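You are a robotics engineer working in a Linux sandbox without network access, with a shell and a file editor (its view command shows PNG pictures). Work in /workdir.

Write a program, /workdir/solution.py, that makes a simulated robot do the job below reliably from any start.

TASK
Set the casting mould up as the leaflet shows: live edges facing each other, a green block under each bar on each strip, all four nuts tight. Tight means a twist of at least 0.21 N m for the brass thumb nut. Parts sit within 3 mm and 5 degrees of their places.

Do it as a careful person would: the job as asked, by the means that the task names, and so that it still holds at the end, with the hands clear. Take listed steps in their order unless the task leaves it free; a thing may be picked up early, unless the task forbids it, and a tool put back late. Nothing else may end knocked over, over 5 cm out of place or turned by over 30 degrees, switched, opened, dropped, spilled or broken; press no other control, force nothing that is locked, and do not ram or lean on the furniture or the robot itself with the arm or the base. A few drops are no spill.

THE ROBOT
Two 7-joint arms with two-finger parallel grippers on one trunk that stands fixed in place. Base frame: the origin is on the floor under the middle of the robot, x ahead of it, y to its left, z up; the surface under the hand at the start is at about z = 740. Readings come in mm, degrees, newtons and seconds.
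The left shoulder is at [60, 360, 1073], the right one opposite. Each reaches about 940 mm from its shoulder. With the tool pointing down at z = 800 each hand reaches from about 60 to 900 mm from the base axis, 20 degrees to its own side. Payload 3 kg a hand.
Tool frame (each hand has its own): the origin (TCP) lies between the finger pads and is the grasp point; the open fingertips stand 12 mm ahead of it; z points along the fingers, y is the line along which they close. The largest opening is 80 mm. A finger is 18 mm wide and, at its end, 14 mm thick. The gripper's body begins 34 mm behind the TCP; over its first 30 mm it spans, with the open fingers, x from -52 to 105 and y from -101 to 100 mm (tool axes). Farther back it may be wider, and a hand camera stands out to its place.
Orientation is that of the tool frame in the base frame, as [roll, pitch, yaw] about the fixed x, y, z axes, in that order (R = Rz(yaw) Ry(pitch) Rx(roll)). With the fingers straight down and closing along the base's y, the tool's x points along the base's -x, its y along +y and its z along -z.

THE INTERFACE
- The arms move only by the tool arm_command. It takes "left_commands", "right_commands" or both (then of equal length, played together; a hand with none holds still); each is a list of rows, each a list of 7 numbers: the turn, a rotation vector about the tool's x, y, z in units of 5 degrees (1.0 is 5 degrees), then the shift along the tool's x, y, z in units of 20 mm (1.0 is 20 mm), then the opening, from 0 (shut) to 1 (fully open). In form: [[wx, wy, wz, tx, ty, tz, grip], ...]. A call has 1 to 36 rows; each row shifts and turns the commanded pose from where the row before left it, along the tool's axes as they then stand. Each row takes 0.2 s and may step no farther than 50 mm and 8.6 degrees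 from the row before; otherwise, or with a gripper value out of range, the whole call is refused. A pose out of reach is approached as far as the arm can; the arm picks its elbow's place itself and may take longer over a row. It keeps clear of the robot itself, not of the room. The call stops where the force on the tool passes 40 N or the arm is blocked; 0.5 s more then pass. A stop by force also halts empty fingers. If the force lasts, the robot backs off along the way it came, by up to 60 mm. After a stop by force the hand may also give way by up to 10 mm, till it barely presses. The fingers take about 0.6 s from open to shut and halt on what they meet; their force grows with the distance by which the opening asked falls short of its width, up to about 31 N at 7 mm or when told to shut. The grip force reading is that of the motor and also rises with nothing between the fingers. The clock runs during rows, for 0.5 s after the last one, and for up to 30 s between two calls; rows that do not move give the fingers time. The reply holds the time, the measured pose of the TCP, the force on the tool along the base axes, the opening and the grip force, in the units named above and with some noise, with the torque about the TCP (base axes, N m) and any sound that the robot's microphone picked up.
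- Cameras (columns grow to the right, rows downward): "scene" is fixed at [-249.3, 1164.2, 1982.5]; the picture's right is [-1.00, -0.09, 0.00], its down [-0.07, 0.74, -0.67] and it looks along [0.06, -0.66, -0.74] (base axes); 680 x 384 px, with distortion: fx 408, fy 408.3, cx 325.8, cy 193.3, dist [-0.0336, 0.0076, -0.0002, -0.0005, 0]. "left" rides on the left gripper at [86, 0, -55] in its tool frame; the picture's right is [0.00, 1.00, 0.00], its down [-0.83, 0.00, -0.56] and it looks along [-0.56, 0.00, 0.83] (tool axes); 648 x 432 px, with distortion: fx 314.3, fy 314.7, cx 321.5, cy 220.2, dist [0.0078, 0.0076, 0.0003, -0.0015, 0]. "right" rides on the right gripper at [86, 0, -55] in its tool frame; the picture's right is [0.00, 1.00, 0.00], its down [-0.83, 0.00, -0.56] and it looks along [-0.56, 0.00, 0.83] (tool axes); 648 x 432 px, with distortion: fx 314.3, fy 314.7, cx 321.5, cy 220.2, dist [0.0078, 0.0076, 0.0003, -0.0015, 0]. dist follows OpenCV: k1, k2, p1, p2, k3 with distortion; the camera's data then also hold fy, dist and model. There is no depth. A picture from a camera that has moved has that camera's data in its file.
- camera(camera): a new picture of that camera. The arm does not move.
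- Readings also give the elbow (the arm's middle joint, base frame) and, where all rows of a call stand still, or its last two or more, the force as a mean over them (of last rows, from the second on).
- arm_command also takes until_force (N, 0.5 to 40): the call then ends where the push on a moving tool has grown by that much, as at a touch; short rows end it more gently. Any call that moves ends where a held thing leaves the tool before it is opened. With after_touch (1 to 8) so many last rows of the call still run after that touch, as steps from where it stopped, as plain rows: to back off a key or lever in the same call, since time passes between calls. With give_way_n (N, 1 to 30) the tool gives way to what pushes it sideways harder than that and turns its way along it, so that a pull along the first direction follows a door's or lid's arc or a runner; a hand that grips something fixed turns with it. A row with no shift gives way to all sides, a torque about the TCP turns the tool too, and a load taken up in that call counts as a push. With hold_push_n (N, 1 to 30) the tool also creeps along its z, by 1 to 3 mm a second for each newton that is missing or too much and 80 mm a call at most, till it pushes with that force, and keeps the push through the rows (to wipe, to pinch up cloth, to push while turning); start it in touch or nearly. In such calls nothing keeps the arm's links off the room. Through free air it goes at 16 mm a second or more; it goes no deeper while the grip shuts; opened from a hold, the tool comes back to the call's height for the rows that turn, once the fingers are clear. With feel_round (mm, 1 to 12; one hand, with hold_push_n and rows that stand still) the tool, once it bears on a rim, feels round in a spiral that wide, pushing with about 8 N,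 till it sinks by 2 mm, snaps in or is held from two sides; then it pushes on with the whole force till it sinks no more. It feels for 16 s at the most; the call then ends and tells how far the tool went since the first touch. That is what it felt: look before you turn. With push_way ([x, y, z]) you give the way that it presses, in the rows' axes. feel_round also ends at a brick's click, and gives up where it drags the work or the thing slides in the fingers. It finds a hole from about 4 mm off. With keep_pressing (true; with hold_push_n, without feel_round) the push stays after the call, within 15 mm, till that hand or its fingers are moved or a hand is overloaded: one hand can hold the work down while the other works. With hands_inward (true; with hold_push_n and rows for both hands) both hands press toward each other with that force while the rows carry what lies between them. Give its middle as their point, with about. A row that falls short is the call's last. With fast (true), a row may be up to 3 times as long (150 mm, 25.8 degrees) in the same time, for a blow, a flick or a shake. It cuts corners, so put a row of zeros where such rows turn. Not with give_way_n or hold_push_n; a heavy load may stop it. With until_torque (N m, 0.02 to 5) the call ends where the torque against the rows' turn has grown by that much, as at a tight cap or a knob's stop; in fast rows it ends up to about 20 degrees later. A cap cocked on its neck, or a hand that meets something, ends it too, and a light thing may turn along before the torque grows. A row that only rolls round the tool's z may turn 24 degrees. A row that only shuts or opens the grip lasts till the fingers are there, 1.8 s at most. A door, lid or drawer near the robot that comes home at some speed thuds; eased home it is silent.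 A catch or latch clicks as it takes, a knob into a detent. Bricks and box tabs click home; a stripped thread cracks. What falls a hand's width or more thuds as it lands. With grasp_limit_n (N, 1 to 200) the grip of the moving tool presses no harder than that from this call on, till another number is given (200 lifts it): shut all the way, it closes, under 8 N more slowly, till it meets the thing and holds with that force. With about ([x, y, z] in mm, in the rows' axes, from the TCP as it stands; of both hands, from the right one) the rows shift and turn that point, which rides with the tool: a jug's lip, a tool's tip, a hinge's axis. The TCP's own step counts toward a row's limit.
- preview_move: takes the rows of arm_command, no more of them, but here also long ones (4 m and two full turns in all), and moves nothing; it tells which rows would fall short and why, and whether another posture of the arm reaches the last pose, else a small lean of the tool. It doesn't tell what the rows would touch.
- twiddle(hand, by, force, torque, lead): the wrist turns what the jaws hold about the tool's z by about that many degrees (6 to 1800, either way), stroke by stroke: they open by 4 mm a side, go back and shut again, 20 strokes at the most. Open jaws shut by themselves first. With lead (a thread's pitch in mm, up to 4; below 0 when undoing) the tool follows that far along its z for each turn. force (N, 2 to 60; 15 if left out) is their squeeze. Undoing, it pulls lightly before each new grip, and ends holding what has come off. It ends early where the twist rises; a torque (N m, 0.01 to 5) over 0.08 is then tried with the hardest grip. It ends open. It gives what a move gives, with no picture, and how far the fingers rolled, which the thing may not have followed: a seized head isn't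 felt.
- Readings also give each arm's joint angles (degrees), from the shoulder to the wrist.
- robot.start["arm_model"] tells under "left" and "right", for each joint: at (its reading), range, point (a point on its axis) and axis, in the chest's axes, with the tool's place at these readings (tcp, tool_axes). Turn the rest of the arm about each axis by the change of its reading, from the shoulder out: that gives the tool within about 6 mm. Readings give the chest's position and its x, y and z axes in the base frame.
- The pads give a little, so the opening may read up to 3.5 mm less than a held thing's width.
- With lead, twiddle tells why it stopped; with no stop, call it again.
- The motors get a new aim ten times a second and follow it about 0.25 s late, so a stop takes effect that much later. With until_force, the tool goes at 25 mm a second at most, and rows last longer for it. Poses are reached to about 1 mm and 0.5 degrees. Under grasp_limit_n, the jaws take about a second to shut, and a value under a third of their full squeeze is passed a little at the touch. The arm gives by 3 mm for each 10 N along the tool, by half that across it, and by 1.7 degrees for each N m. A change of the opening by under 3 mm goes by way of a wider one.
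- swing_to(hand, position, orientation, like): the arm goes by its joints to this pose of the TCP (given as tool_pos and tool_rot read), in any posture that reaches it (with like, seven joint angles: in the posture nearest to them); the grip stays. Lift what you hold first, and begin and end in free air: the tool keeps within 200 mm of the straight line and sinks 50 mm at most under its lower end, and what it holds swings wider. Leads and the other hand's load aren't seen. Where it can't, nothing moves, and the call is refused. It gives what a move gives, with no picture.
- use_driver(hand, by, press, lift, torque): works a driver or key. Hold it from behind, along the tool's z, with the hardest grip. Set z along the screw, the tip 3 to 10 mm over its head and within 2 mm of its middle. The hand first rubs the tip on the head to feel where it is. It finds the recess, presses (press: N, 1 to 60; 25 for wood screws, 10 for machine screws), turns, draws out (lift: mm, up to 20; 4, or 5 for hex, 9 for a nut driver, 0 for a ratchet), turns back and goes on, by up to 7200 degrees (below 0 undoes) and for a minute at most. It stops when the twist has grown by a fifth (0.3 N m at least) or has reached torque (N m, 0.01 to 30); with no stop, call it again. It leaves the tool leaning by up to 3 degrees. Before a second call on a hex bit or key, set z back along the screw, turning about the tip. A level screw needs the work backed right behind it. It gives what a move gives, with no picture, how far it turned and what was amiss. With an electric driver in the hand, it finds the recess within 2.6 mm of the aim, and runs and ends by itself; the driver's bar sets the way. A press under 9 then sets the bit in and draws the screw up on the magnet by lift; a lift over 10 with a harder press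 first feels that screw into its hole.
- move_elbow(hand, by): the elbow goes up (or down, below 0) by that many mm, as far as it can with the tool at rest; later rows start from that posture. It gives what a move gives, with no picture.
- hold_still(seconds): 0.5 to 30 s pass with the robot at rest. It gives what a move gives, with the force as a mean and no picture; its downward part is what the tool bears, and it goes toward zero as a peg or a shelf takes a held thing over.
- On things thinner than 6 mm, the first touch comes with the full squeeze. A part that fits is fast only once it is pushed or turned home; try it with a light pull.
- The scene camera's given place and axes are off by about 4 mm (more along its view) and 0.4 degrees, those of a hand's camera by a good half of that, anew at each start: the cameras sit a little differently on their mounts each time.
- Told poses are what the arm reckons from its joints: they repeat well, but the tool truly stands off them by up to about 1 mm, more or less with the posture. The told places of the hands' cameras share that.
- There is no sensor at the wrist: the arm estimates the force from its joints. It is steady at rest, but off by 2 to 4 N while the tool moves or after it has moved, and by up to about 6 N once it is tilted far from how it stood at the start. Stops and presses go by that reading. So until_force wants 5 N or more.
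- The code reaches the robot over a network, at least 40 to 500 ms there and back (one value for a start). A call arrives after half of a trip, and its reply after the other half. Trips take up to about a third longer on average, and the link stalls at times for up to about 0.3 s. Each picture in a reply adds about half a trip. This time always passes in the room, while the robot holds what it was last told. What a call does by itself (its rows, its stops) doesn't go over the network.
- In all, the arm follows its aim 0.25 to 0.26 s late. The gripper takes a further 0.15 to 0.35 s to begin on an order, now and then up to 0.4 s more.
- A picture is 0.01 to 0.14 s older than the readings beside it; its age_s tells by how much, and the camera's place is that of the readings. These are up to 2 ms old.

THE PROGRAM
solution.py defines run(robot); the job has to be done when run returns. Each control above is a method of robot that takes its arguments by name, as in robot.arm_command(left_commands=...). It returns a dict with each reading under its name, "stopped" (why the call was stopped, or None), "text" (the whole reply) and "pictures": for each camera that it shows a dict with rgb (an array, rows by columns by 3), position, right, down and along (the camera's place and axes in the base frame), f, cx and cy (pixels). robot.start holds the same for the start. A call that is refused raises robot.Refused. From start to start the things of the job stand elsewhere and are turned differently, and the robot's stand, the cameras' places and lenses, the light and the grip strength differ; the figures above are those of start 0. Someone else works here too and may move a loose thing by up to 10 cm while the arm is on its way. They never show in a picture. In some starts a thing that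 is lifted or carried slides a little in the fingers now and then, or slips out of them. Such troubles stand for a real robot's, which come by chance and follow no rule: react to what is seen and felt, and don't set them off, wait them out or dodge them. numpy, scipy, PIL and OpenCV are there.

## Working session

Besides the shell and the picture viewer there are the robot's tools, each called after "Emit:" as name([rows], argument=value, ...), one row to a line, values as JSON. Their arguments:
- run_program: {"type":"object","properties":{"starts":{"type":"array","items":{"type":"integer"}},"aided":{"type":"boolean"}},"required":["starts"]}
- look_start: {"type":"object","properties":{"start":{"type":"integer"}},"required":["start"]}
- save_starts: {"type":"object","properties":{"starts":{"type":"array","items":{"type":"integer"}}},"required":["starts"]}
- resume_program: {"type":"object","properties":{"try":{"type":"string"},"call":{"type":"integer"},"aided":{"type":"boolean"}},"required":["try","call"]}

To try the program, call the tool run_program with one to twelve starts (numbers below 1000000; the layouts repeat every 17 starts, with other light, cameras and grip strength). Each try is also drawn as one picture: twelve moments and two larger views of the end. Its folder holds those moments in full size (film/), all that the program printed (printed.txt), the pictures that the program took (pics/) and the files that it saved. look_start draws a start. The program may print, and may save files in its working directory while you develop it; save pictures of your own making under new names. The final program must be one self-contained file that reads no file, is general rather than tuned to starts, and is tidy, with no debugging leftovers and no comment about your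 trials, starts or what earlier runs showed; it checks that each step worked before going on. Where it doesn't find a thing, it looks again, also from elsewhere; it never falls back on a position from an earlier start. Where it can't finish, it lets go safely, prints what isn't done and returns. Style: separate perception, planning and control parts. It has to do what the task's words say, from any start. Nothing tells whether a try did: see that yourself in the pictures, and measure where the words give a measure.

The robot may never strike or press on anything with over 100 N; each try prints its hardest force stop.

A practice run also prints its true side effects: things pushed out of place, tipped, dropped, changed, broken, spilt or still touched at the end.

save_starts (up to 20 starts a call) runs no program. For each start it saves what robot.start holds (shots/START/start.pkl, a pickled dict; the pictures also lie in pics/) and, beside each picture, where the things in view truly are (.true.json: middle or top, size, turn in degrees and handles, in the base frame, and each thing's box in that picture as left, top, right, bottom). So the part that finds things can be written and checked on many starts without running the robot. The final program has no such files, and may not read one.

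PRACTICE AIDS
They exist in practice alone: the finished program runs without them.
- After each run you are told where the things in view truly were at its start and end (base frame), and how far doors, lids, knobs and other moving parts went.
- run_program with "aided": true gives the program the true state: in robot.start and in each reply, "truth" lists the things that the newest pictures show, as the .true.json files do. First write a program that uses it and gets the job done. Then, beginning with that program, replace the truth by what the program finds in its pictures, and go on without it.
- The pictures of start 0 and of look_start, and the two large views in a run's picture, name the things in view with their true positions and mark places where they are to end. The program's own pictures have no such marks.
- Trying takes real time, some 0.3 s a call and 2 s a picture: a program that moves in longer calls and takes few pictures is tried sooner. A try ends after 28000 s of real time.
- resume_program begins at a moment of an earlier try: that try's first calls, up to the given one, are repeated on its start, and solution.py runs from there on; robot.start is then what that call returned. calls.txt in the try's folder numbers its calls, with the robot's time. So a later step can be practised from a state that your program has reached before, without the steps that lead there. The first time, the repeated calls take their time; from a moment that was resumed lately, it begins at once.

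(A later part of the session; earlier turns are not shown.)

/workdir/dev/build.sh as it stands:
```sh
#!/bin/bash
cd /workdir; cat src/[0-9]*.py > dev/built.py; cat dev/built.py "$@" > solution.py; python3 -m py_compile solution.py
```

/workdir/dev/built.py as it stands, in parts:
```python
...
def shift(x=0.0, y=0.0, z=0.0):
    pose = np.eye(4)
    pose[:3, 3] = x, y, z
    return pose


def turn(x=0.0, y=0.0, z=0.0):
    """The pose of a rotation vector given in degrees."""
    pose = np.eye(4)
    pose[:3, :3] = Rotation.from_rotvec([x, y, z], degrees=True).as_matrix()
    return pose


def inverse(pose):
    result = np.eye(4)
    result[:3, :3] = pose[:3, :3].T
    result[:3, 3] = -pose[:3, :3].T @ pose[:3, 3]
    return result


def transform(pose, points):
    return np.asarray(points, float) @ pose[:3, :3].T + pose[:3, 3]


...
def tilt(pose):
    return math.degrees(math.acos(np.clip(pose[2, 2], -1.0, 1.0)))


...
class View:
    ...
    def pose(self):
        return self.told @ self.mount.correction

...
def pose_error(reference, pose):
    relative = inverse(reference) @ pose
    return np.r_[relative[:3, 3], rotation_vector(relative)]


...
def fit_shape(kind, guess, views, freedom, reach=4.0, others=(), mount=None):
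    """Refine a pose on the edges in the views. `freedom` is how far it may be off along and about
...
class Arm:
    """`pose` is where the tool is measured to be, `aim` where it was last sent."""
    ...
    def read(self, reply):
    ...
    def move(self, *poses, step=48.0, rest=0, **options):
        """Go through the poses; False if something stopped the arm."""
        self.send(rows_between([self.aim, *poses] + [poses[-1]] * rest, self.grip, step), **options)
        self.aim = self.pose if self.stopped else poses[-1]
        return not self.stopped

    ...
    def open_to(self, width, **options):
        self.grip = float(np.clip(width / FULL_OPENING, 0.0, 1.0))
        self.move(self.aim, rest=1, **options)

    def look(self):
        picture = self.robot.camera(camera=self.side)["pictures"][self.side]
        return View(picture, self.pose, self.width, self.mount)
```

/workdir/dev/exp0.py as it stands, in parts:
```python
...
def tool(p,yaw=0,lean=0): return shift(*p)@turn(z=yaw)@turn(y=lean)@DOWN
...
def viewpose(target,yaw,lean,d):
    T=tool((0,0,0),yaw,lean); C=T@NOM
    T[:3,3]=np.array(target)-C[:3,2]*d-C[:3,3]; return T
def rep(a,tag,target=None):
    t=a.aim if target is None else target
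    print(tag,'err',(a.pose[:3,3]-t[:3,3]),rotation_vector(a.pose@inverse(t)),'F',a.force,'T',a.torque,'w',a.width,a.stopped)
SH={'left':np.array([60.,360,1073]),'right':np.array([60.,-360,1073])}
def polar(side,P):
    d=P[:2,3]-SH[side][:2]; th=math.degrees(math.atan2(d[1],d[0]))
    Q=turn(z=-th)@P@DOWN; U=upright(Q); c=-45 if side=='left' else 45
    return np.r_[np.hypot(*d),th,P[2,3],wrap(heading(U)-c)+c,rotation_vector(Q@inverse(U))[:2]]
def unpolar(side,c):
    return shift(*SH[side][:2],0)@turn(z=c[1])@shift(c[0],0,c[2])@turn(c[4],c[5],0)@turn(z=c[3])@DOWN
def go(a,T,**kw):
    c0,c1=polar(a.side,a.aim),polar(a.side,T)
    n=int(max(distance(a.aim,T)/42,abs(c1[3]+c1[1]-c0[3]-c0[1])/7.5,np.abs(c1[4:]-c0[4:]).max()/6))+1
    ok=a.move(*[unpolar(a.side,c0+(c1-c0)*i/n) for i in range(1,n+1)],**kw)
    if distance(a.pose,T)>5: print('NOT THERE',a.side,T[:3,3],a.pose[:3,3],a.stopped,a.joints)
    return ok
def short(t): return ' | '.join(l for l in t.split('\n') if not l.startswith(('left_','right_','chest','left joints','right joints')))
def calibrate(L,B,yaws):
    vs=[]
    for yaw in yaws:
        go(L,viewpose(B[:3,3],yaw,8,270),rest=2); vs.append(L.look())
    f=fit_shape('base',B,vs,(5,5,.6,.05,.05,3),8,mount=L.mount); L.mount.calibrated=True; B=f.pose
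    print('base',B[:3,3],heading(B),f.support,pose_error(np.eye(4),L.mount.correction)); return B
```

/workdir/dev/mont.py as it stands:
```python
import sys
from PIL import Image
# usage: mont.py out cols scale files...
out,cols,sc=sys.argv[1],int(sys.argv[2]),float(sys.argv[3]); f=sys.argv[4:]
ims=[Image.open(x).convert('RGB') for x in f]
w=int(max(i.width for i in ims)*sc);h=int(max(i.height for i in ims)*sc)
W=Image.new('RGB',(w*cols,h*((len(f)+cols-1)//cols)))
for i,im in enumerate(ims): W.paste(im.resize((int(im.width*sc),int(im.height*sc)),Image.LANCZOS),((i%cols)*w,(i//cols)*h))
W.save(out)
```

Emit:
run_program(starts=[1])

```text
start 1: the program ran to its end; ended at 65 s after 26 calls; force stops 0; side effects: none; picture: runs/014_start1/film.png
truly, at the start (base frame, mm): mould base middle [532.0, -27.0, 787.0], turned -90.0 degrees; long mould wall middle [500.0, 195.0, 770.0], turned -180.0 degrees; short mould wall middle [425.0, 315.0, 770.0], turned -180.0 degrees; red live-edge strip middle [493.0, -248.0, 761.0], turned 174.0 degrees; hold-down bar middle [525.0, -354.0, 755.0], turned -13.0 degrees; long mould wall middle [519.0, 377.0, 770.0], turned 93.0 degrees; short mould wall middle [316.0, 358.0, 761.0], turned -77.0 degrees; yellow live-edge strip middle [329.0, -355.0, 752.0], turned -90.0 degrees; hold-down bar middle [540.0, -425.0, 755.0], turned -180.0 degrees; pressure block middle [393.0, -360.0, 760.0], turned 153.0 degrees; pressure block middle [340.0, -108.0, 751.0], turned 161.0 degrees; pressure block middle [393.0, -147.0, 751.0], turned -178.0 degrees; pressure block middle [358.0, 6.0, 751.0], turned 153.0 degrees; brass thumb nut middle [321.0, 227.0, 747.0], turned 146.0 degrees; brass thumb nut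 middle [632.0, 442.0, 747.0], turned -95.0 degrees; brass thumb nut middle [706.0, 277.0, 747.0], turned -45.0 degrees
truly, at the end (base frame, mm): mould base middle [532.0, -27.0, 787.0], turned -90.0 degrees; long mould wall middle [507.0, 202.0, 770.0], turned -178.0 degrees; short mould wall middle [429.0, 320.0, 770.0], turned -178.0 degrees; red live-edge strip middle [493.0, -248.0, 761.0], turned 174.0 degrees; hold-down bar middle [525.0, -354.0, 755.0], turned -13.0 degrees; long mould wall middle [522.0, 386.0, 770.0], turned 95.0 degrees; short mould wall middle [316.0, 358.0, 761.0], turned -77.0 degrees; yellow live-edge strip middle [329.0, -355.0, 752.0], turned -90.0 degrees; hold-down bar middle [540.0, -425.0, 755.0], turned -180.0 degrees; pressure block middle [393.0, -360.0, 760.0], turned 153.0 degrees; pressure block middle [340.0, -108.0, 751.0], turned 161.0 degrees; pressure block middle [393.0, -147.0, 751.0], turned -178.0 degrees; pressure block middle [358.0, 6.0, 751.0], turned 153.0 degrees; brass thumb nut middle [321.0, 227.0, 747.0], turned 146.0 degrees; brass thumb nut middle [652.0, 16.0, 747.0], turned -106.0 degrees; brass thumb nut middle [706.0, 277.0, 747.0], turned -45.0 degrees
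base [531.66 -28.17 757.87] -90.12772776340962 0.9809160305343512 [-0.6   2.76 -1.75  0.13  0.12  0.09]
nut [631.61 441.27 747.52] 2.2570335369634007 0.9047619047619051 [0.15 0.11 0.23 1.06 0.84 0.1 ]
grasp err [ 2.19 -0.47  5.48] [-0.4 -0.2  0.1] F [-0.7  0.3 13.4] T [-0.54  0.06  0.  ] w 27.9 None
inhand [-1.36 -0.74  0.34 -1.07 -0.25  0.  ] 0.6971428571428568 [0.52 0.12 0.38 0.76 0.56 0.1 ]
above err [-0.08 -0.67  3.83] [-0.1  0.1 -0.2] F [ 0.5  0.1 -1.1] T [-0.02  0.06  0.09] w 27.9 None
down err [ 0.42 -0.67  0.53] [-0.1  0.  -0.2] F [ 0.7 -0.3 -0.3] T [-0.03  0.11  0.01] w 27.9 stopped in row 5 (left hand): the force on the tool changed by as much as was asked; the commanded pose now lies on the row's line, as far along as the tool got
t: 33.1 | stopped in row 5 (left hand): the force on the tool changed by as much as was asked; the commanded pose now lies on the row's line, as far along as the tool got
t: 59.6 | heard: thud | fingers rolled: 250.0 | strokes: 2 | stopped: the grip shut on nothing
twiddle err [ 0.32  0.03 -2.07] [ -0.12  -0.17 -70.1 ] F [-0.1 -0.1  0.2] T [-0.03  0.05  0.11] w 0.0 the grip shut on nothing
t: 62.0 | fingers rolled: 0.0 | strokes: 0 | stopped: the jaws are shut, and hold nothing
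twiddle err [ 0.32  0.03 -2.07] [ -0.12  -0.17 -70.1 ] F [ 0.  -0.1  0.2] T [0.02 0.07 0.1 ] w 0.0 the jaws are shut, and hold nothing
t: 64.3 | fingers rolled: 0.0 | strokes: 0 | stopped: the jaws are shut, and hold nothing
twiddle err [ 0.32  0.03 -2.07] [ -0.12  -0.17 -70.1 ] F [-0.1 -0.2  0. ] T [-0.05  0.12  0.07] w 0.0 the jaws are shut, and hold nothing
```

```bash
cd /workdir; ls runs/014_start1/pics; python3 dev/mont.py /tmp/m0.png 3 1 $(ls runs/014_start1/pics/*left.png | tail -8 | head -6)
```

```text
000_left.json
000_left.png
000_right.json
000_right.png
000_scene.json
000_scene.png
004_left.json
004_left.png
006_left.json
006_left.png
009_left.json
009_left.png
011_left.json
011_left.png
014_left.json
014_left.png
019_left.json
019_left.png
022_left.json
022_left.png
025_left.json
025_left.png
028_left.json
028_left.png
030_left.json
030_left.png
032_left.json
032_left.png
```

View /tmp/m0.png

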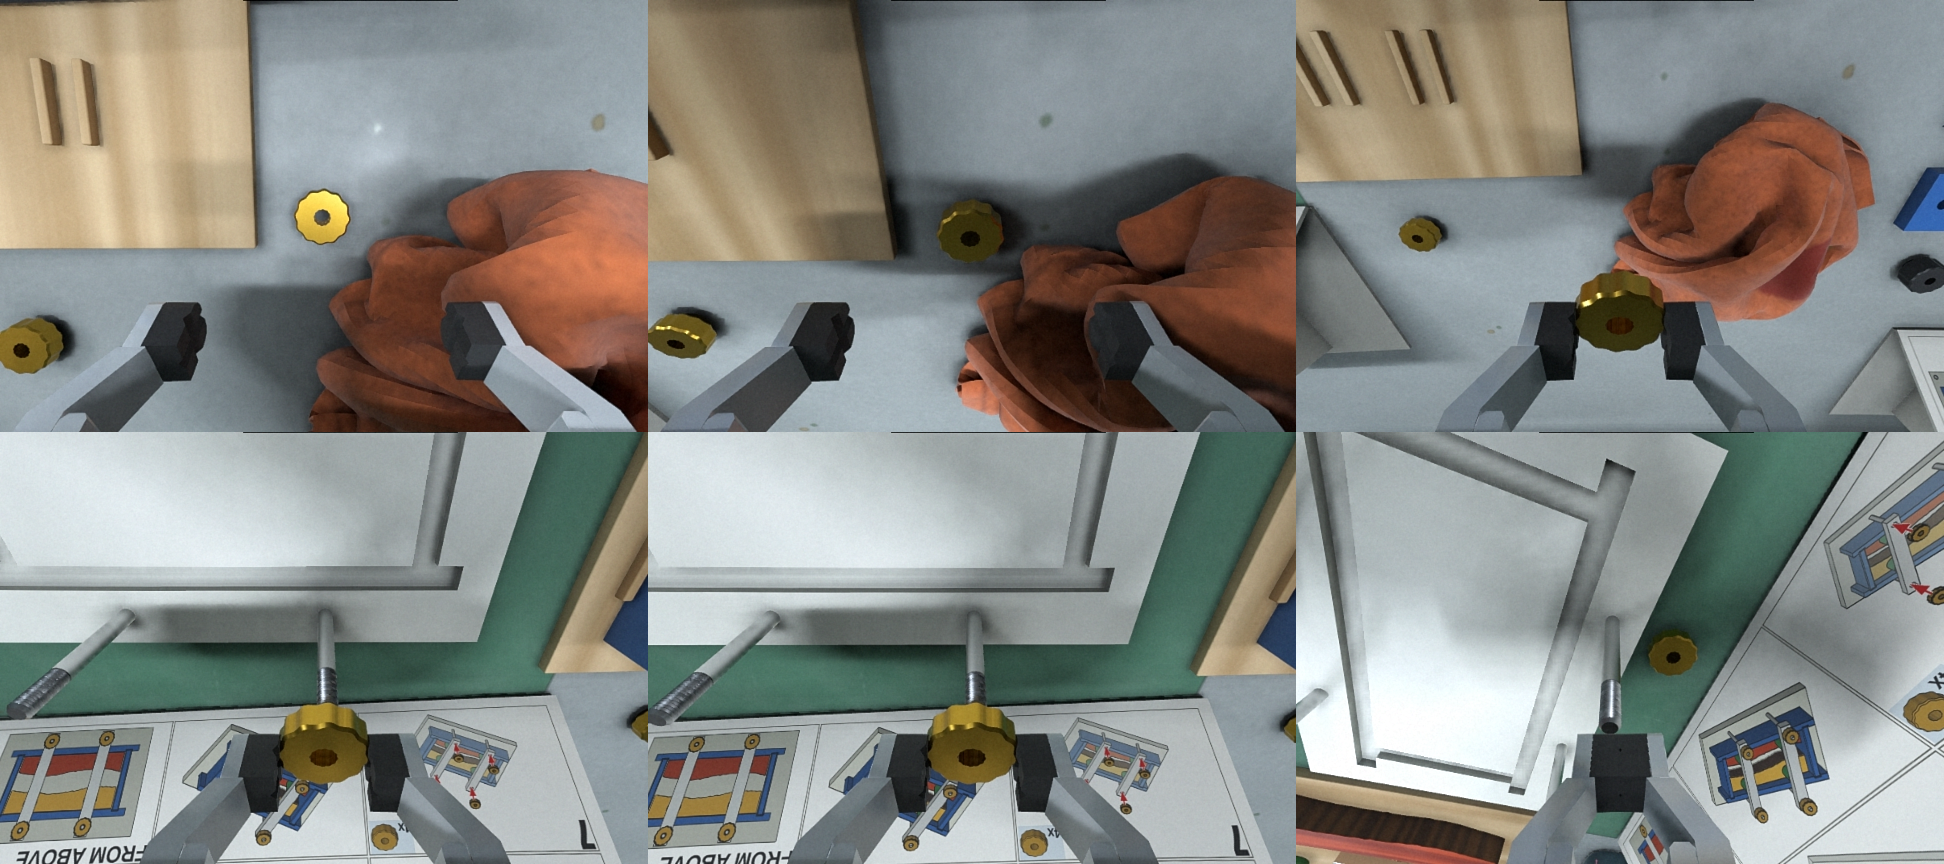

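```bash
cd /workdir; cat > dev/exp3.py <<'EOF'
def run(robot):
    L=Arm(robot,'left'); R=Arm(robot,'right')
    R.move(tool((400,-520,1080)))
    B=calibrate(L,shift(532,-27,758)@turn(z=-90),(-130,-40,50))
    N=shift(442,372,756.5)
    vs=[]
    go(L,viewpose(N[:3,3],0,25,170),rest=2); vs.append(L.look())
    go(L,tool(N[:3,3]+(0,0,60),-90),rest=2); vs.append(L.look())
    f=fit_shape('nut',N,vs,(3,3,3,5,5,.1),4); N=f.pose; print('nut',N[:3,3],tilt(N),f.support,f.spread)
    G=tool(N[:3,3]+(0,0,8),-90); L.grip=.5
    L.move(G,step=15); L.open_to(0); rep(L,'grasp'); grip=inverse(L.pose)@N
    L.move(shift(z=150)@G,rest=2); v=L.look()
    f=fit_shape('nut',L.pose@grip,[v],(2,2,2,3,3,.1),2); print('inhand',pose_error(L.pose@grip,f.pose),f.support,f.spread)
    grip=inverse(L.pose)@f.pose; print('grip',grip[:3,3])
    top=transform(B,(-55,-77,76+7.5)); T=tool(top,-40); T[:3,3]+=top-(T@grip)[:3,3]
    go(L,shift(z=55)@T); L.move(shift(z=4)@T,step=10,rest=1); rep(L,'above',T); v=L.look()
    fb=fit_shape('base',B,[v],(2,2,.3,.05,.05,1),3,others=[('nut',L.pose@grip)]); print('base again',pose_error(B,fb.pose),fb.support,fb.spread)
    pickle.dump((B,grip,T,L.mount.correction),open('state.pkl','wb'))
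    for dx in (0,1,-1,2,-2):
      for dy in (0,1,-1):
        L.move(shift(dx,dy,4)@T,rest=1); e=L.pose[:3,3]-T[:3,3]
        L.move(shift(z=-25)@L.aim,step=2,until_force=6); print(dx,dy,e[:2],L.pose[:3,3]-T[:3,3],L.force)
        L.move(shift(z=T[2,3]+4-L.aim[2,3])@L.aim,step=5)
    v=L.look()
    f=fit_shape('nut',L.pose@grip,[v],(2,2,2,3,3,.1),2); print('inhand',pose_error(L.pose@grip,f.pose),f.support,f.spread)
    L.move(shift(0,0,2)@T,rest=1)
    L.move(L.aim,rest=1,hold_push_n=8,feel_round=4); rep(L,'feel',T); print(short(L.text)); L.look()
import pickle
EOF
dev/build.sh dev/exp0.py dev/exp3.py
```

```text
(no output)
```

Emit:
run_program(starts=[1])

```text
start 1: the program ran to its end; ended at 105 s after 67 calls; force stops 0; side effects: mould nut3 is still touched; picture: runs/015_start1/film.png
truly, at the start (base frame, mm): mould base middle [532.0, -27.0, 787.0], turned -90.0 degrees; long mould wall middle [500.0, 195.0, 770.0], turned -180.0 degrees; short mould wall middle [425.0, 315.0, 770.0], turned -180.0 degrees; red live-edge strip middle [493.0, -248.0, 761.0], turned 174.0 degrees; hold-down bar middle [525.0, -354.0, 755.0], turned -13.0 degrees; long mould wall middle [519.0, 377.0, 770.0], turned 93.0 degrees; short mould wall middle [316.0, 358.0, 761.0], turned -77.0 degrees; yellow live-edge strip middle [329.0, -355.0, 752.0], turned -90.0 degrees; hold-down bar middle [540.0, -425.0, 755.0], turned -180.0 degrees; pressure block middle [393.0, -360.0, 760.0], turned 153.0 degrees; pressure block middle [340.0, -108.0, 751.0], turned 161.0 degrees; pressure block middle [393.0, -147.0, 751.0], turned -178.0 degrees; pressure block middle [358.0, 6.0, 751.0], turned 153.0 degrees; brass thumb nut middle [321.0, 227.0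, 747.0], turned 146.0 degrees; brass thumb nut middle [632.0, 442.0, 747.0], turned -95.0 degrees; brass thumb nut middle [706.0, 277.0, 747.0], turned -45.0 degrees
truly, at the end (base frame, mm): mould base middle [526.0, -27.0, 787.0], turned -87.0 degrees; long mould wall middle [500.0, 195.0, 770.0], turned -180.0 degrees; short mould wall middle [425.0, 315.0, 770.0], turned -180.0 degrees; red live-edge strip middle [493.0, -248.0, 761.0], turned 174.0 degrees; hold-down bar middle [525.0, -354.0, 755.0], turned -13.0 degrees; long mould wall middle [519.0, 377.0, 770.0], turned 93.0 degrees; short mould wall middle [316.0, 358.0, 761.0], turned -77.0 degrees; yellow live-edge strip middle [329.0, -355.0, 752.0], turned -90.0 degrees; hold-down bar middle [540.0, -425.0, 755.0], turned -180.0 degrees; pressure block middle [393.0, -360.0, 760.0], turned 153.0 degrees; pressure block middle [340.0, -108.0, 751.0], turned 161.0 degrees; pressure block middle [393.0, -147.0, 751.0], turned -178.0 degrees; pressure block middle [358.0, 6.0, 751.0], turned 153.0 degrees; brass thumb nut middle [321.0, 227.0, 747.0], turned 146.0 degrees; brass thumb nut middle [632.0, 442.0, 747.0], turned -95.0 degrees; brass thumb nut middle [706.0, 277.0, 747.0], turned -45.0 degrees
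base [531.63 -28.32 757.89] -90.13290417733154 0.9783715012722646 [-0.79  2.24 -1.65  0.03  0.12  0.08]
nut [442.08 370.95 756.11] 1.2609354787080884 0.8941798941798942 [0.11 0.14 0.19 0.8  0.98 0.1 ]
grasp err [ 0.52 -0.15 -0.81] [ 0.  -0.2 -0. ] F [0.5 0.1 1.4] T [-0.11  0.07  0.01] w 27.9 None
inhand [ 0.62  1.25  0.76  0.85  0.67 -0.  ] 0.6726190476190472 [0.14 0.52 0.35 0.51 0.74 0.1 ]
grip [1.38 0.08 6.4 ]
above err [ 0.63 -0.44  3.19] [ 0.09 -0.21 -0.1 ] F [ 0.9 -0.1 -1.5] T [-0.04  0.21  0.07] w 27.9 None
base again [ 0.06 -0.23  0.47  0.02 -0.02 -0.01] 0.8961748633879781 [0.05 0.08 0.11 0.04 0.04 0.04]
0 0 [ 0.73 -0.44] [0.43 0.06 0.69] [ 0.7 -0.8 -0.9]
0 1 [-0.27  0.36] [-0.57  0.96 -9.71] [-0.2 -0.3  0.8]
0 -1 [ 0.73 -1.54] [ 0.93 -1.44  0.59] [-0.9 -1.   1. ]
1 0 [ 1.03 -0.34] [ 1.13 -0.14  0.89] [-0.4  0.   0.3]
1 1 [0.03 0.86] [0.13 0.96 0.69] [-0.5 -0.5  0.3]
1 -1 [ 1.03 -1.14] [ 1.43 -1.14  0.69] [ 0.  -0.1  0.4]
-1 0 [-0.37 -0.04] [-1.57  0.06 -9.61] [-0.5  0.7  0.2]
-1 1 [-0.87  0.36] [-0.77  1.16  0.79] [-0.1  0.3 -0.3]
-1 -1 [-0.97 -0.94] [-0.67 -1.14  0.49] [ 0.2 -0.3  0. ]
2 0 [ 1.83 -0.14] [ 2.43 -0.04  0.69] [-0.5 -0.2  0.1]
2 1 [1.83 1.36] [1.93 1.46 0.59] [-1.  -0.1  0.3]
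2 -1 [ 1.73 -0.44] [ 2.03 -0.94  0.59] [-0.4  0.6 -1. ]
-2 0 [-2.37 -0.74] [-2.27 -0.14 -0.21] [ 0.2  0.9 -0.1]
-2 1 [-2.37  0.86] [-2.27  1.06 -9.91] [0.  0.2 0.4]
-2 -1 [-1.87 -1.14] [-3.07 -1.54 -9.61] [-4.6  2.9 -0.6]
inhand [-0.59  1.01  0.02  2.34 -1.17  0.  ] 0.6488095238095234 [0.14 0.56 0.35 0.51 0.82 0.1 ]
feel err [ -8.27  -2.54 -10.31] [-0.08 -0.58  3.1 ] F [ 2.1 -0.7  8.5] T [-0.16  0.22  0.  ] w 26.4 None
t: 104.8 | the left tool went since the first touch: [-9.0, -3.0, -0.8]
```

```bash
cd /workdir; sed -n 14,26p runs/015_start1/calls.txt; cat > dev/exp4.py <<'EOF'
def run(robot):
    L=Arm(robot,'left'); R=Arm(robot,'right'); L.grip=0; T=L.pose
    print(L.pose[:3,3],L.width,L.joints)
    for by in (360,720,1440,1440):
        r=robot.twiddle(hand='left',by=by,lead=1.25,force=15,torque=0.25); L.read(r); L.aim=L.pose; print(short(r['text'])); rep(L,'twiddle',T); print(L.joints); L.look()
EOF
dev/build.sh dev/exp0.py dev/exp4.py
```

```text
14 26.3 s arm_command
15 26.5 s camera
16 29.0 s arm_command
17 31.0 s arm_command
18 31.1 s camera
19 32.2 s arm_command
20 33.5 s arm_command
21 34.4 s arm_command
22 35.4 s arm_command
23 37.9 s arm_command
24 39.2 s arm_command
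25 40.2 s arm_command
26 41.6 s arm_command
```

Emit:
resume_program(try="015_start1", call=23)

```text
start 1: the program ran to its end; ended at 218 s after 8 calls; force stops 0; side effects: none; picture: runs/016_start1/film.png
truly, at the start (base frame, mm): mould base middle [532.0, -27.0, 787.0], turned -90.0 degrees; long mould wall middle [500.0, 195.0, 770.0], turned -180.0 degrees; short mould wall middle [425.0, 315.0, 770.0], turned -180.0 degrees; red live-edge strip middle [493.0, -248.0, 761.0], turned 174.0 degrees; hold-down bar middle [525.0, -354.0, 755.0], turned -13.0 degrees; long mould wall middle [519.0, 377.0, 770.0], turned 93.0 degrees; short mould wall middle [316.0, 358.0, 761.0], turned -77.0 degrees; yellow live-edge strip middle [329.0, -355.0, 752.0], turned -90.0 degrees; hold-down bar middle [540.0, -425.0, 755.0], turned -180.0 degrees; pressure block middle [393.0, -360.0, 760.0], turned 153.0 degrees; pressure block middle [340.0, -108.0, 751.0], turned 161.0 degrees; pressure block middle [393.0, -147.0, 751.0], turned -178.0 degrees; pressure block middle [358.0, 6.0, 751.0], turned 153.0 degrees; brass thumb nut middle [321.0, 227.0, 747.0], turned 146.0 degrees; brass thumb nut middle [632.0, 442.0, 747.0], turned -95.0 degrees; brass thumb nut middle [706.0, 277.0, 747.0], turned -45.0 degrees
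truly, at the end (base frame, mm): mould base middle [526.0, -24.0, 787.0], turned -90.0 degrees; long mould wall middle [500.0, 195.0, 770.0], turned -180.0 degrees; short mould wall middle [425.0, 315.0, 770.0], turned -180.0 degrees; red live-edge strip middle [493.0, -248.0, 761.0], turned 174.0 degrees; hold-down bar middle [525.0, -354.0, 755.0], turned -13.0 degrees; long mould wall middle [519.0, 377.0, 770.0], turned 93.0 degrees; short mould wall middle [316.0, 358.0, 761.0], turned -77.0 degrees; yellow live-edge strip middle [329.0, -355.0, 752.0], turned -90.0 degrees; hold-down bar middle [540.0, -425.0, 755.0], turned -180.0 degrees; pressure block middle [393.0, -360.0, 760.0], turned 153.0 degrees; pressure block middle [340.0, -108.0, 751.0], turned 161.0 degrees; pressure block middle [393.0, -147.0, 751.0], turned -178.0 degrees; pressure block middle [358.0, 6.0, 751.0], turned 153.0 degrees; brass thumb nut middle [321.0, 227.0, 747.0], turned 146.0 degrees; brass thumb nut middle [632.0, 442.0, 747.0], turned -95.0 degrees; brass thumb nut middle [706.0, 277.0, 747.0], turned -45.0 degrees
[455.6  26.8 837.9] 27.9 [ 16.1  20.1  22.5 133.4 -15.6  29.1  11.1]
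t: 57.6 | fingers rolled: 360.0 | strokes: 3
twiddle err [-1.5  0.8 -0.7] [  0.24  -0.2  179.8 ] F [-0.6  0.7 -0.9] T [-0.05  0.06  0.02] w 44.4 None
[ -14.9   31.    52.1  131.5  -43.5   36.4 -150.1]
t: 111.7 | fingers rolled: 720.0 | strokes: 5
twiddle err [-4.6  2.3 -1.4] [  0.49  -0.63 178.8 ] F [0.  1.4 0.6] T [-0.25  0.04 -0.08] w 44.4 None
[ -13.7   29.8   50.9  132.2  -41.9   35.7 -152. ]
t: 178.8 | fingers rolled: 950.0 | strokes: 6
twiddle err [-6.1  3.2 -2.4] [ -0.2   -0.77 127.9 ] F [-1.1  0.4 -1.4] T [-0.23 -0.03 -0.1 ] w 43.8 None
[ -20.3   34.9   57.4  131.7  -50.6   39.2 -197.2]
t: 218.1 | fingers rolled: 216.0 | strokes: 4 | stopped: the twist at the wrist rose to the torque asked for
twiddle err [-6.5  4.2 -1.3] [  0.25  -0.6  -73.7 ] F [ 0.1 -0.6  0. ] T [ 0.07 -0.02  0.05] w 43.2 the twist at the wrist rose to the torque asked for
[  6.9  21.   31.  134.8 -23.7  28.7 -56.5]
```

```bash
cd /workdir; cat runs/016_start1/calls.txt | tail -9; ls runs/016_start1/pics runs/016_start1/film; python3 dev/mont.py /tmp/m0.png 2 1.3 $(ls runs/016_start1/pics/*left.png | tail -4)
```

```text
23 37.9 s arm_command
24 57.6 s twiddle
25 57.8 s camera
26 111.7 s twiddle
27 111.8 s camera
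28 178.8 s twiddle
29 178.9 s camera
30 218.1 s twiddle
31 218.3 s camera
runs/016_start1/film:
00_0s.png
01_7s.png
02_14s.png
03_22s.png
04_29s.png
05_34s.png
06_34s.png
07_58s.png
08_112s.png
09_179s.png
10_218s.png
11_218s.png

runs/016_start1/pics:
032_left.json
032_left.png
035_left.json
035_left.png
038_left.json
038_left.png
041_left.json
041_left.png
```

View /tmp/m0.png

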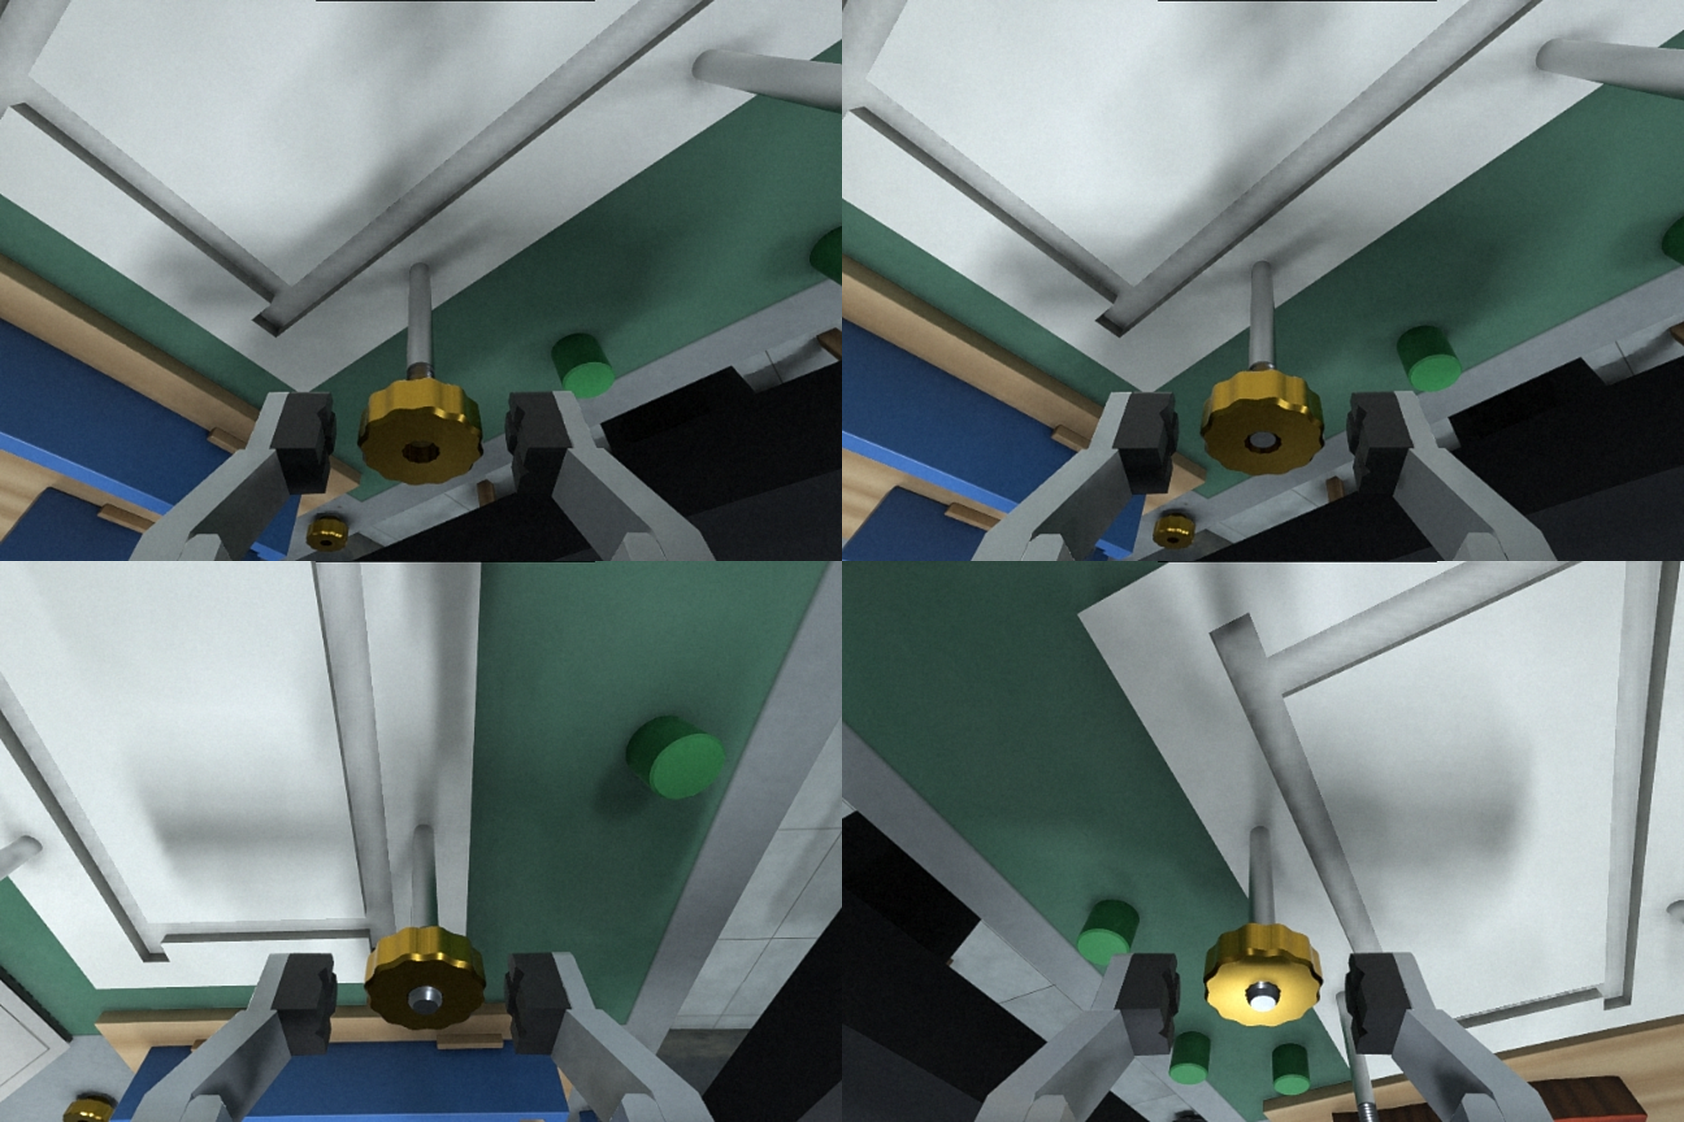

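```bash
cd /workdir; cat > dev/exp4.py <<'EOF'
def run(robot):
    L=Arm(robot,'left'); R=Arm(robot,'right'); L.grip=44/80; 
    print(L.pose[:3,3],L.width,L.joints)
    c=polar('left',L.pose); c[3]=90; c[4:]=0; c[2]-=4
    go(L,unpolar('left',c)); T=L.aim; print(L.joints)
    for i in range(3):
        r=robot.hold_still(seconds=1); L.read(r); print('still',L.torque)
    print(r['text'])
    L.open_to(0); rep(L,'grip')
    for i in range(40):
        r=robot.arm_command(left_commands=[[0,0,7/5,0,0,0,0]]+[[0]*7]*3); L.read(r)
        print(7*(i+1),L.torque,L.force,L.width,round(L.joints[6],1),[l for l in r['text'].split('\n') if 'heard' in l or 'mean torque' in l],L.stopped)
        if i%8==7: L.look()
    print([t for t in r.get('truth',[]) if 'nut' in t['name']])
EOF
dev/build.sh dev/exp0.py dev/exp4.py
```

```text
(no output)
```

Emit:
resume_program(try="016_start1", call=29, aided=true)

```text
start 1: the program ran to its end; ended at 222 s after 50 calls; force stops 0; side effects: mould nut3 is still touched; picture: runs/017_start1/film.png
truly, at the start (base frame, mm): mould base middle [532.0, -27.0, 787.0], turned -90.0 degrees; long mould wall middle [500.0, 195.0, 770.0], turned -180.0 degrees; short mould wall middle [425.0, 315.0, 770.0], turned -180.0 degrees; red live-edge strip middle [493.0, -248.0, 761.0], turned 174.0 degrees; hold-down bar middle [525.0, -354.0, 755.0], turned -13.0 degrees; long mould wall middle [519.0, 377.0, 770.0], turned 93.0 degrees; short mould wall middle [316.0, 358.0, 761.0], turned -77.0 degrees; yellow live-edge strip middle [329.0, -355.0, 752.0], turned -90.0 degrees; hold-down bar middle [540.0, -425.0, 755.0], turned -180.0 degrees; pressure block middle [393.0, -360.0, 760.0], turned 153.0 degrees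; pressure block middle [340.0, -108.0, 751.0], turned 161.0 degrees; pressure block middle [393.0, -147.0, 751.0], turned -178.0 degrees; pressure block middle [358.0, 6.0, 751.0], turned 153.0 degrees; brass thumb nut middle [321.0, 227.0, 747.0], turned 146.0 degrees; brass thumb nut middle [632.0, 442.0, 747.0], turned -95.0 degrees; brass thumb nut middle [706.0, 277.0, 747.0], turned -45.0 degrees
truly, at the end (base frame, mm): mould base middle [526.0, -24.0, 787.0], turned -90.0 degrees; long mould wall middle [500.0, 195.0, 770.0], turned -180.0 degrees; short mould wall middle [425.0, 315.0, 770.0], turned -180.0 degrees; red live-edge strip middle [493.0, -248.0, 761.0], turned 174.0 degrees; hold-down bar middle [525.0, -354.0, 755.0], turned -13.0 degrees; long mould wall middle [519.0, 377.0, 770.0], turned 93.0 degrees; short mould wall middle [316.0, 358.0, 761.0], turned -77.0 degrees; yellow live-edge strip middle [329.0, -355.0, 752.0], turned -90.0 degrees; hold-down bar middle [540.0, -425.0, 755.0], turned -180.0 degrees; pressure block middle [393.0, -360.0, 760.0], turned 153.0 degrees; pressure block middle [340.0, -108.0, 751.0], turned 161.0 degrees; pressure block middle [393.0, -147.0, 751.0], turned -178.0 degrees; pressure block middle [358.0, 6.0, 751.0], turned 153.0 degrees; brass thumb nut middle [321.0, 227.0, 747.0], turned 146.0 degrees; brass thumb nut middle [632.0, 442.0, 747.0], turned -95.0 degrees; brass thumb nut middle [706.0, 277.0, 747.0], turned -45.0 degrees
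 [-0.16  0.13 -0.03] [-2.7  0.2 -0.7] 27.3 -208.7 [] None
56 [-0.16  0.14 -0.04] [-2.6  0.2 -0.6] 27.3 -208.7 [] None
63 [-0.13  0.17 -0.05] [-2.6  0.2 -0.6] 27.3 -208.7 [] None
70 [-0.14  0.15 -0.06] [-2.6  0.3 -0.7] 27.3 -208.7 [] None
77 [-0.13  0.14 -0.06] [-2.6  0.3 -0.6] 27.3 -208.7 [] None
84 [-0.13  0.14 -0.06] [-2.6  0.2 -0.6] 27.3 -208.7 [] None
91 [-0.12  0.13 -0.05] [-2.6  0.2 -0.7] 27.3 -208.7 [] None
98 [-0.13  0.13 -0.05] [-2.6  0.2 -0.6] 27.3 -208.7 [] None
105 [-0.13  0.12 -0.05] [-2.6  0.3 -0.6] 27.3 -208.7 [] None
112 [-0.11  0.11 -0.05] [-2.6  0.2 -0.5] 27.3 -208.7 [] None
119 [-0.11  0.14 -0.03] [-2.5  0.2 -0.4] 27.3 -208.7 [] None
126 [-0.13  0.13 -0.03] [-2.6  0.3 -0.5] 27.3 -208.7 [] None
133 [-0.13  0.14 -0.03] [-2.6  0.1 -0.5] 27.3 -208.7 [] None
140 [-0.11  0.12 -0.04] [-2.6  0.  -0.5] 27.3 -208.7 [] None
147 [-0.09  0.12 -0.03] [-2.7  0.1 -0.4] 27.3 -208.7 [] None
154 [-0.11  0.11 -0.02] [-2.7  0.  -0.5] 27.3 -208.7 [] None
161 [-0.11  0.11 -0.03] [-2.7  0.1 -0.5] 27.3 -208.7 [] None
168 [-0.09  0.1  -0.04] [-2.7  0.1 -0.5] 27.3 -208.7 [] None
175 [-0.08  0.13 -0.05] [-2.5 -0.1 -0.5] 27.3 -208.7 [] None
182 [-0.09  0.11 -0.05] [-2.7  0.1 -0.5] 27.3 -208.7 [] None
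189 [-0.1   0.11 -0.03] [-2.6  0.  -0.5] 27.3 -208.7 [] None
196 [-0.1   0.13 -0.04] [-2.5  0.1 -0.5] 27.3 -208.7 [] None
203 [-0.08  0.13 -0.04] [-2.6  0.1 -0.5] 27.3 -208.7 [] None
210 [-0.08  0.13 -0.05] [-2.6  0.1 -0.5] 27.3 -208.7 [] None
217 [-0.06  0.13 -0.06] [-2.5  0.1 -0.5] 27.3 -208.7 [] None
224 [-0.06  0.13 -0.05] [-2.5  0.  -0.5] 27.3 -208.7 [] None
231 [-0.07  0.11 -0.03] [-2.5  0.1 -0.5] 27.3 -208.7 [] None
238 [-0.06  0.12 -0.03] [-2.4 -0.1 -0.5] 27.3 -208.7 [] None
245 [-0.06  0.11 -0.04] [-2.5  0.1 -0.4] 27.3 -208.7 [] None
252 [-0.04  0.1  -0.02] [-2.4  0.1 -0.5] 27.3 -208.7 [] None
259 [-0.02  0.1  -0.04] [-2.4  0.  -0.5] 27.3 -208.7 [] None
266 [-0.02  0.09 -0.03] [-2.3  0.  -0.5] 27.3 -208.7 [] None
273 [-0.01  0.1  -0.02] [-2.3  0.1 -0.6] 27.3 -208.7 [] None
280 [ 0.    0.11 -0.03] [-2.3  0.1 -0.5] 27.3 -208.7 [] None
[{'name': 'brass thumb nut', 'centre': [321.0, 227.0, 747.0], 'size': [29.0, 29.0, 15.0], 'yaw': 146.0, 'tilt': 0, 'foot_top_z': [740.0, 755.0]}, {'name': 'brass thumb nut', 'centre': [632.0, 442.0, 747.0], 'size': [29.0, 29.0, 15.0], 'yaw': -95.0, 'tilt': 0, 'foot_top_z': [740.0, 755.0]}, {'name': 'brass thumb nut', 'centre': [706.0, 277.0, 747.0], 'size': [29.0, 29.0, 15.0], 'yaw': -45.0, 'tilt': 0, 'foot_top_z': [740.0, 755.0]}]
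```

```bash
cd /workdir; cat runs/017_start1/printed.txt
```

```text
[449.6  30.  835.4] 43.8 [ -20.3   34.9   57.4  131.7  -50.6   39.2 -197.2]
[ -38.5   79.1   81.9  128.3  -86.6   77.1 -208.7]
still [-0.13  0.    0.01]
still [-0.12  0.02 -0.08]
still [-0.16  0.03 -0.05]
t: 185.8
left_tool_pos: [449.6, 29.6, 832.8]
left_tool_rot: [-179.8, 0.3, -117.4]
left_force: [-0.3, 0.3, -0.4]
left_mean force: [-0.36, 0.34, -0.2]
left_torque: [-0.16, 0.03, -0.05]
left_width: 43.8
left_grasp_force: 0.1
left_joint angles: [-38.4, 79.0, 81.9, 128.3, -86.5, 77.0, -208.6]
left_elbow: [356.0, 490.2, 1122.1]
right_tool_pos: [399.5, -519.7, 1080.3]
right_tool_rot: [-180.0, 0.0, -180.0]
right_force: [-0.5, 0.8, 1.4]
right_mean force: [-0.57, 0.67, 1.33]
right_torque: [0.11, -0.15, -0.04]
right_width: 80.1
right_grasp_force: 0.1
right_joint angles: [-9.0, -32.3, -14.8, 147.7, -8.7, 64.0, -17.8]
right_elbow: [-43.2, -365.2, 1382.9]
chest position: [0.1, -0.0, 1073.0]
chest axes: [[1.0, 0.0, 0.0], [0.0, 1.0, 0.0], [0.0, 0.0, 1.0]]
grip err [-0.4 -0.4  1.2] [ 0.19 -0.25 12.87] F [-2.5  0.4 -0.6] T [-0.17  0.16 -0.05] w 27.3 None
7 [-0.15  0.13 -0.06] [-2.6  0.3 -0.7] 27.3 -208.6 [] None
14 [-0.15  0.15 -0.04] [-2.5  0.3 -0.6] 27.3 -208.7 [] None
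21 [-0.15  0.14 -0.04] [-2.6  0.3 -0.6] 27.3 -208.7 [] None
28 [-0.15  0.15 -0.03] [-2.5  0.3 -0.6] 27.3 -208.7 [] None
35 [-0.15  0.15 -0.03] [-2.6  0.2 -0.6] 27.3 -208.7 [] None
42 [-0.17  0.15 -0.03] [-2.7  0.3 -0.6] 27.3 -208.7 [] None
49 [-0.16  0.13 -0.03] [-2.7  0.2 -0.7] 27.3 -208.7 [] None
56 [-0.16  0.14 -0.04] [-2.6  0.2 -0.6] 27.3 -208.7 [] None
63 [-0.13  0.17 -0.05] [-2.6  0.2 -0.6] 27.3 -208.7 [] None
70 [-0.14  0.15 -0.06] [-2.6  0.3 -0.7] 27.3 -208.7 [] None
77 [-0.13  0.14 -0.06] [-2.6  0.3 -0.6] 27.3 -208.7 [] None
84 [-0.13  0.14 -0.06] [-2.6  0.2 -0.6] 27.3 -208.7 [] None
91 [-0.12  0.13 -0.05] [-2.6  0.2 -0.7] 27.3 -208.7 [] None
98 [-0.13  0.13 -0.05] [-2.6  0.2 -0.6] 27.3 -208.7 [] None
105 [-0.13  0.12 -0.05] [-2.6  0.3 -0.6] 27.3 -208.7 [] None
112 [-0.11  0.11 -0.05] [-2.6  0.2 -0.5] 27.3 -208.7 [] None
119 [-0.11  0.14 -0.03] [-2.5  0.2 -0.4] 27.3 -208.7 [] None
126 [-0.13  0.13 -0.03] [-2.6  0.3 -0.5] 27.3 -208.7 [] None
133 [-0.13  0.14 -0.03] [-2.6  0.1 -0.5] 27.3 -208.7 [] None
140 [-0.11  0.12 -0.04] [-2.6  0.  -0.5] 27.3 -208.7 [] None
147 [-0.09  0.12 -0.03] [-2.7  0.1 -0.4] 27.3 -208.7 [] None
154 [-0.11  0.11 -0.02] [-2.7  0.  -0.5] 27.3 -208.7 [] None
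161 [-0.11  0.11 -0.03] [-2.7  0.1 -0.5] 27.3 -208.7 [] None
168 [-0.09  0.1  -0.04] [-2.7  0.1 -0.5] 27.3 -208.7 [] None
175 [-0.08  0.13 -0.05] [-2.5 -0.1 -0.5] 27.3 -208.7 [] None
182 [-0.09  0.11 -0.05] [-2.7  0.1 -0.5] 27.3 -208.7 [] None
189 [-0.1   0.11 -0.03] [-2.6  0.  -0.5] 27.3 -208.7 [] None
196 [-0.1   0.13 -0.04] [-2.5  0.1 -0.5] 27.3 -208.7 [] None
203 [-0.08  0.13 -0.04] [-2.6  0.1 -0.5] 27.3 -208.7 [] None
210 [-0.08  0.13 -0.05] [-2.6  0.1 -0.5] 27.3 -208.7 [] None
217 [-0.06  0.13 -0.06] [-2.5  0.1 -0.5] 27.3 -208.7 [] None
224 [-0.06  0.13 -0.05] [-2.5  0.  -0.5] 27.3 -208.7 [] None
231 [-0.07  0.11 -0.03] [-2.5  0.1 -0.5] 27.3 -208.7 [] None
238 [-0.06  0.12 -0.03] [-2.4 -0.1 -0.5] 27.3 -208.7 [] None
245 [-0.06  0.11 -0.04] [-2.5  0.1 -0.4] 27.3 -208.7 [] None
252 [-0.04  0.1  -0.02] [-2.4  0.1 -0.5] 27.3 -208.7 [] None
259 [-0.02  0.1  -0.04] [-2.4  0.  -0.5] 27.3 -208.7 [] None
266 [-0.02  0.09 -0.03] [-2.3  0.  -0.5] 27.3 -208.7 [] None
273 [-0.01  0.1  -0.02] [-2.3  0.1 -0.6] 27.3 -208.7 [] None
280 [ 0.    0.11 -0.03] [-2.3  0.1 -0.5] 27.3 -208.7 [] None
[{'name': 'brass thumb nut', 'centre': [321.0, 227.0, 747.0], 'size': [29.0, 29.0, 15.0], 'yaw': 146.0, 'tilt': 0, 'foot_top_z': [740.0, 755.0]}, {'name': 'brass thumb nut', 'centre': [632.0, 442.0, 747.0], 'size': [29.0, 29.0, 15.0], 'yaw': -95.0, 'tilt': 0, 'foot_top_z': [740.0, 755.0]}, {'name': 'brass thumb nut', 'centre': [706.0, 277.0, 747.0], 'size': [29.0, 29.0, 15.0], 'yaw': -45.0, 'tilt': 0, 'foot_top_z': [740.0, 755.0]}]
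```

```bash
cd /workdir; python3 - <<'EOF'
s=open('dev/exp0.py').read()
s=s.replace("def polar(side,P):","def polar(side,P,c=None):").replace("c=-45 if side=='left' else 45","c=c if c is not None else -45 if side=='left' else 45").replace("c0,c1=polar(a.side,a.aim),","c0,c1=polar(a.side,a.aim,a.joints[6]),")
open('dev/exp0.py','w').write(s)
EOF
cat > dev/exp4.py <<'EOF'
def run(robot):
    L=Arm(robot,'left'); R=Arm(robot,'right'); L.grip=44/80; 
    print(L.pose[:3,3],L.width,L.joints)
    c=polar('left',L.pose); c[3]=90; c[4:]=0; c[2]-=4
    go(L,unpolar('left',c)); T=L.aim; print(L.joints)
    for i in range(3):
        r=robot.hold_still(seconds=1); L.read(r); print('still',L.torque)
    L.open_to(0); rep(L,'grip')
    for i in range(36):
        r=robot.arm_command(left_commands=[[0,0,7/5,0,0,0,0]]+[[0]*7]*2); L.read(r)
        print(7*(i+1),L.torque,L.force,L.width,round(L.joints[6],1),[l for l in r['text'].split('\n') if 'heard' in l or 'mean torque' in l],L.stopped)
        if i%8==7: L.look()
    print('\n'*60)
EOF
dev/build.sh dev/exp0.py dev/exp4.py
```

```text
(no output)
```

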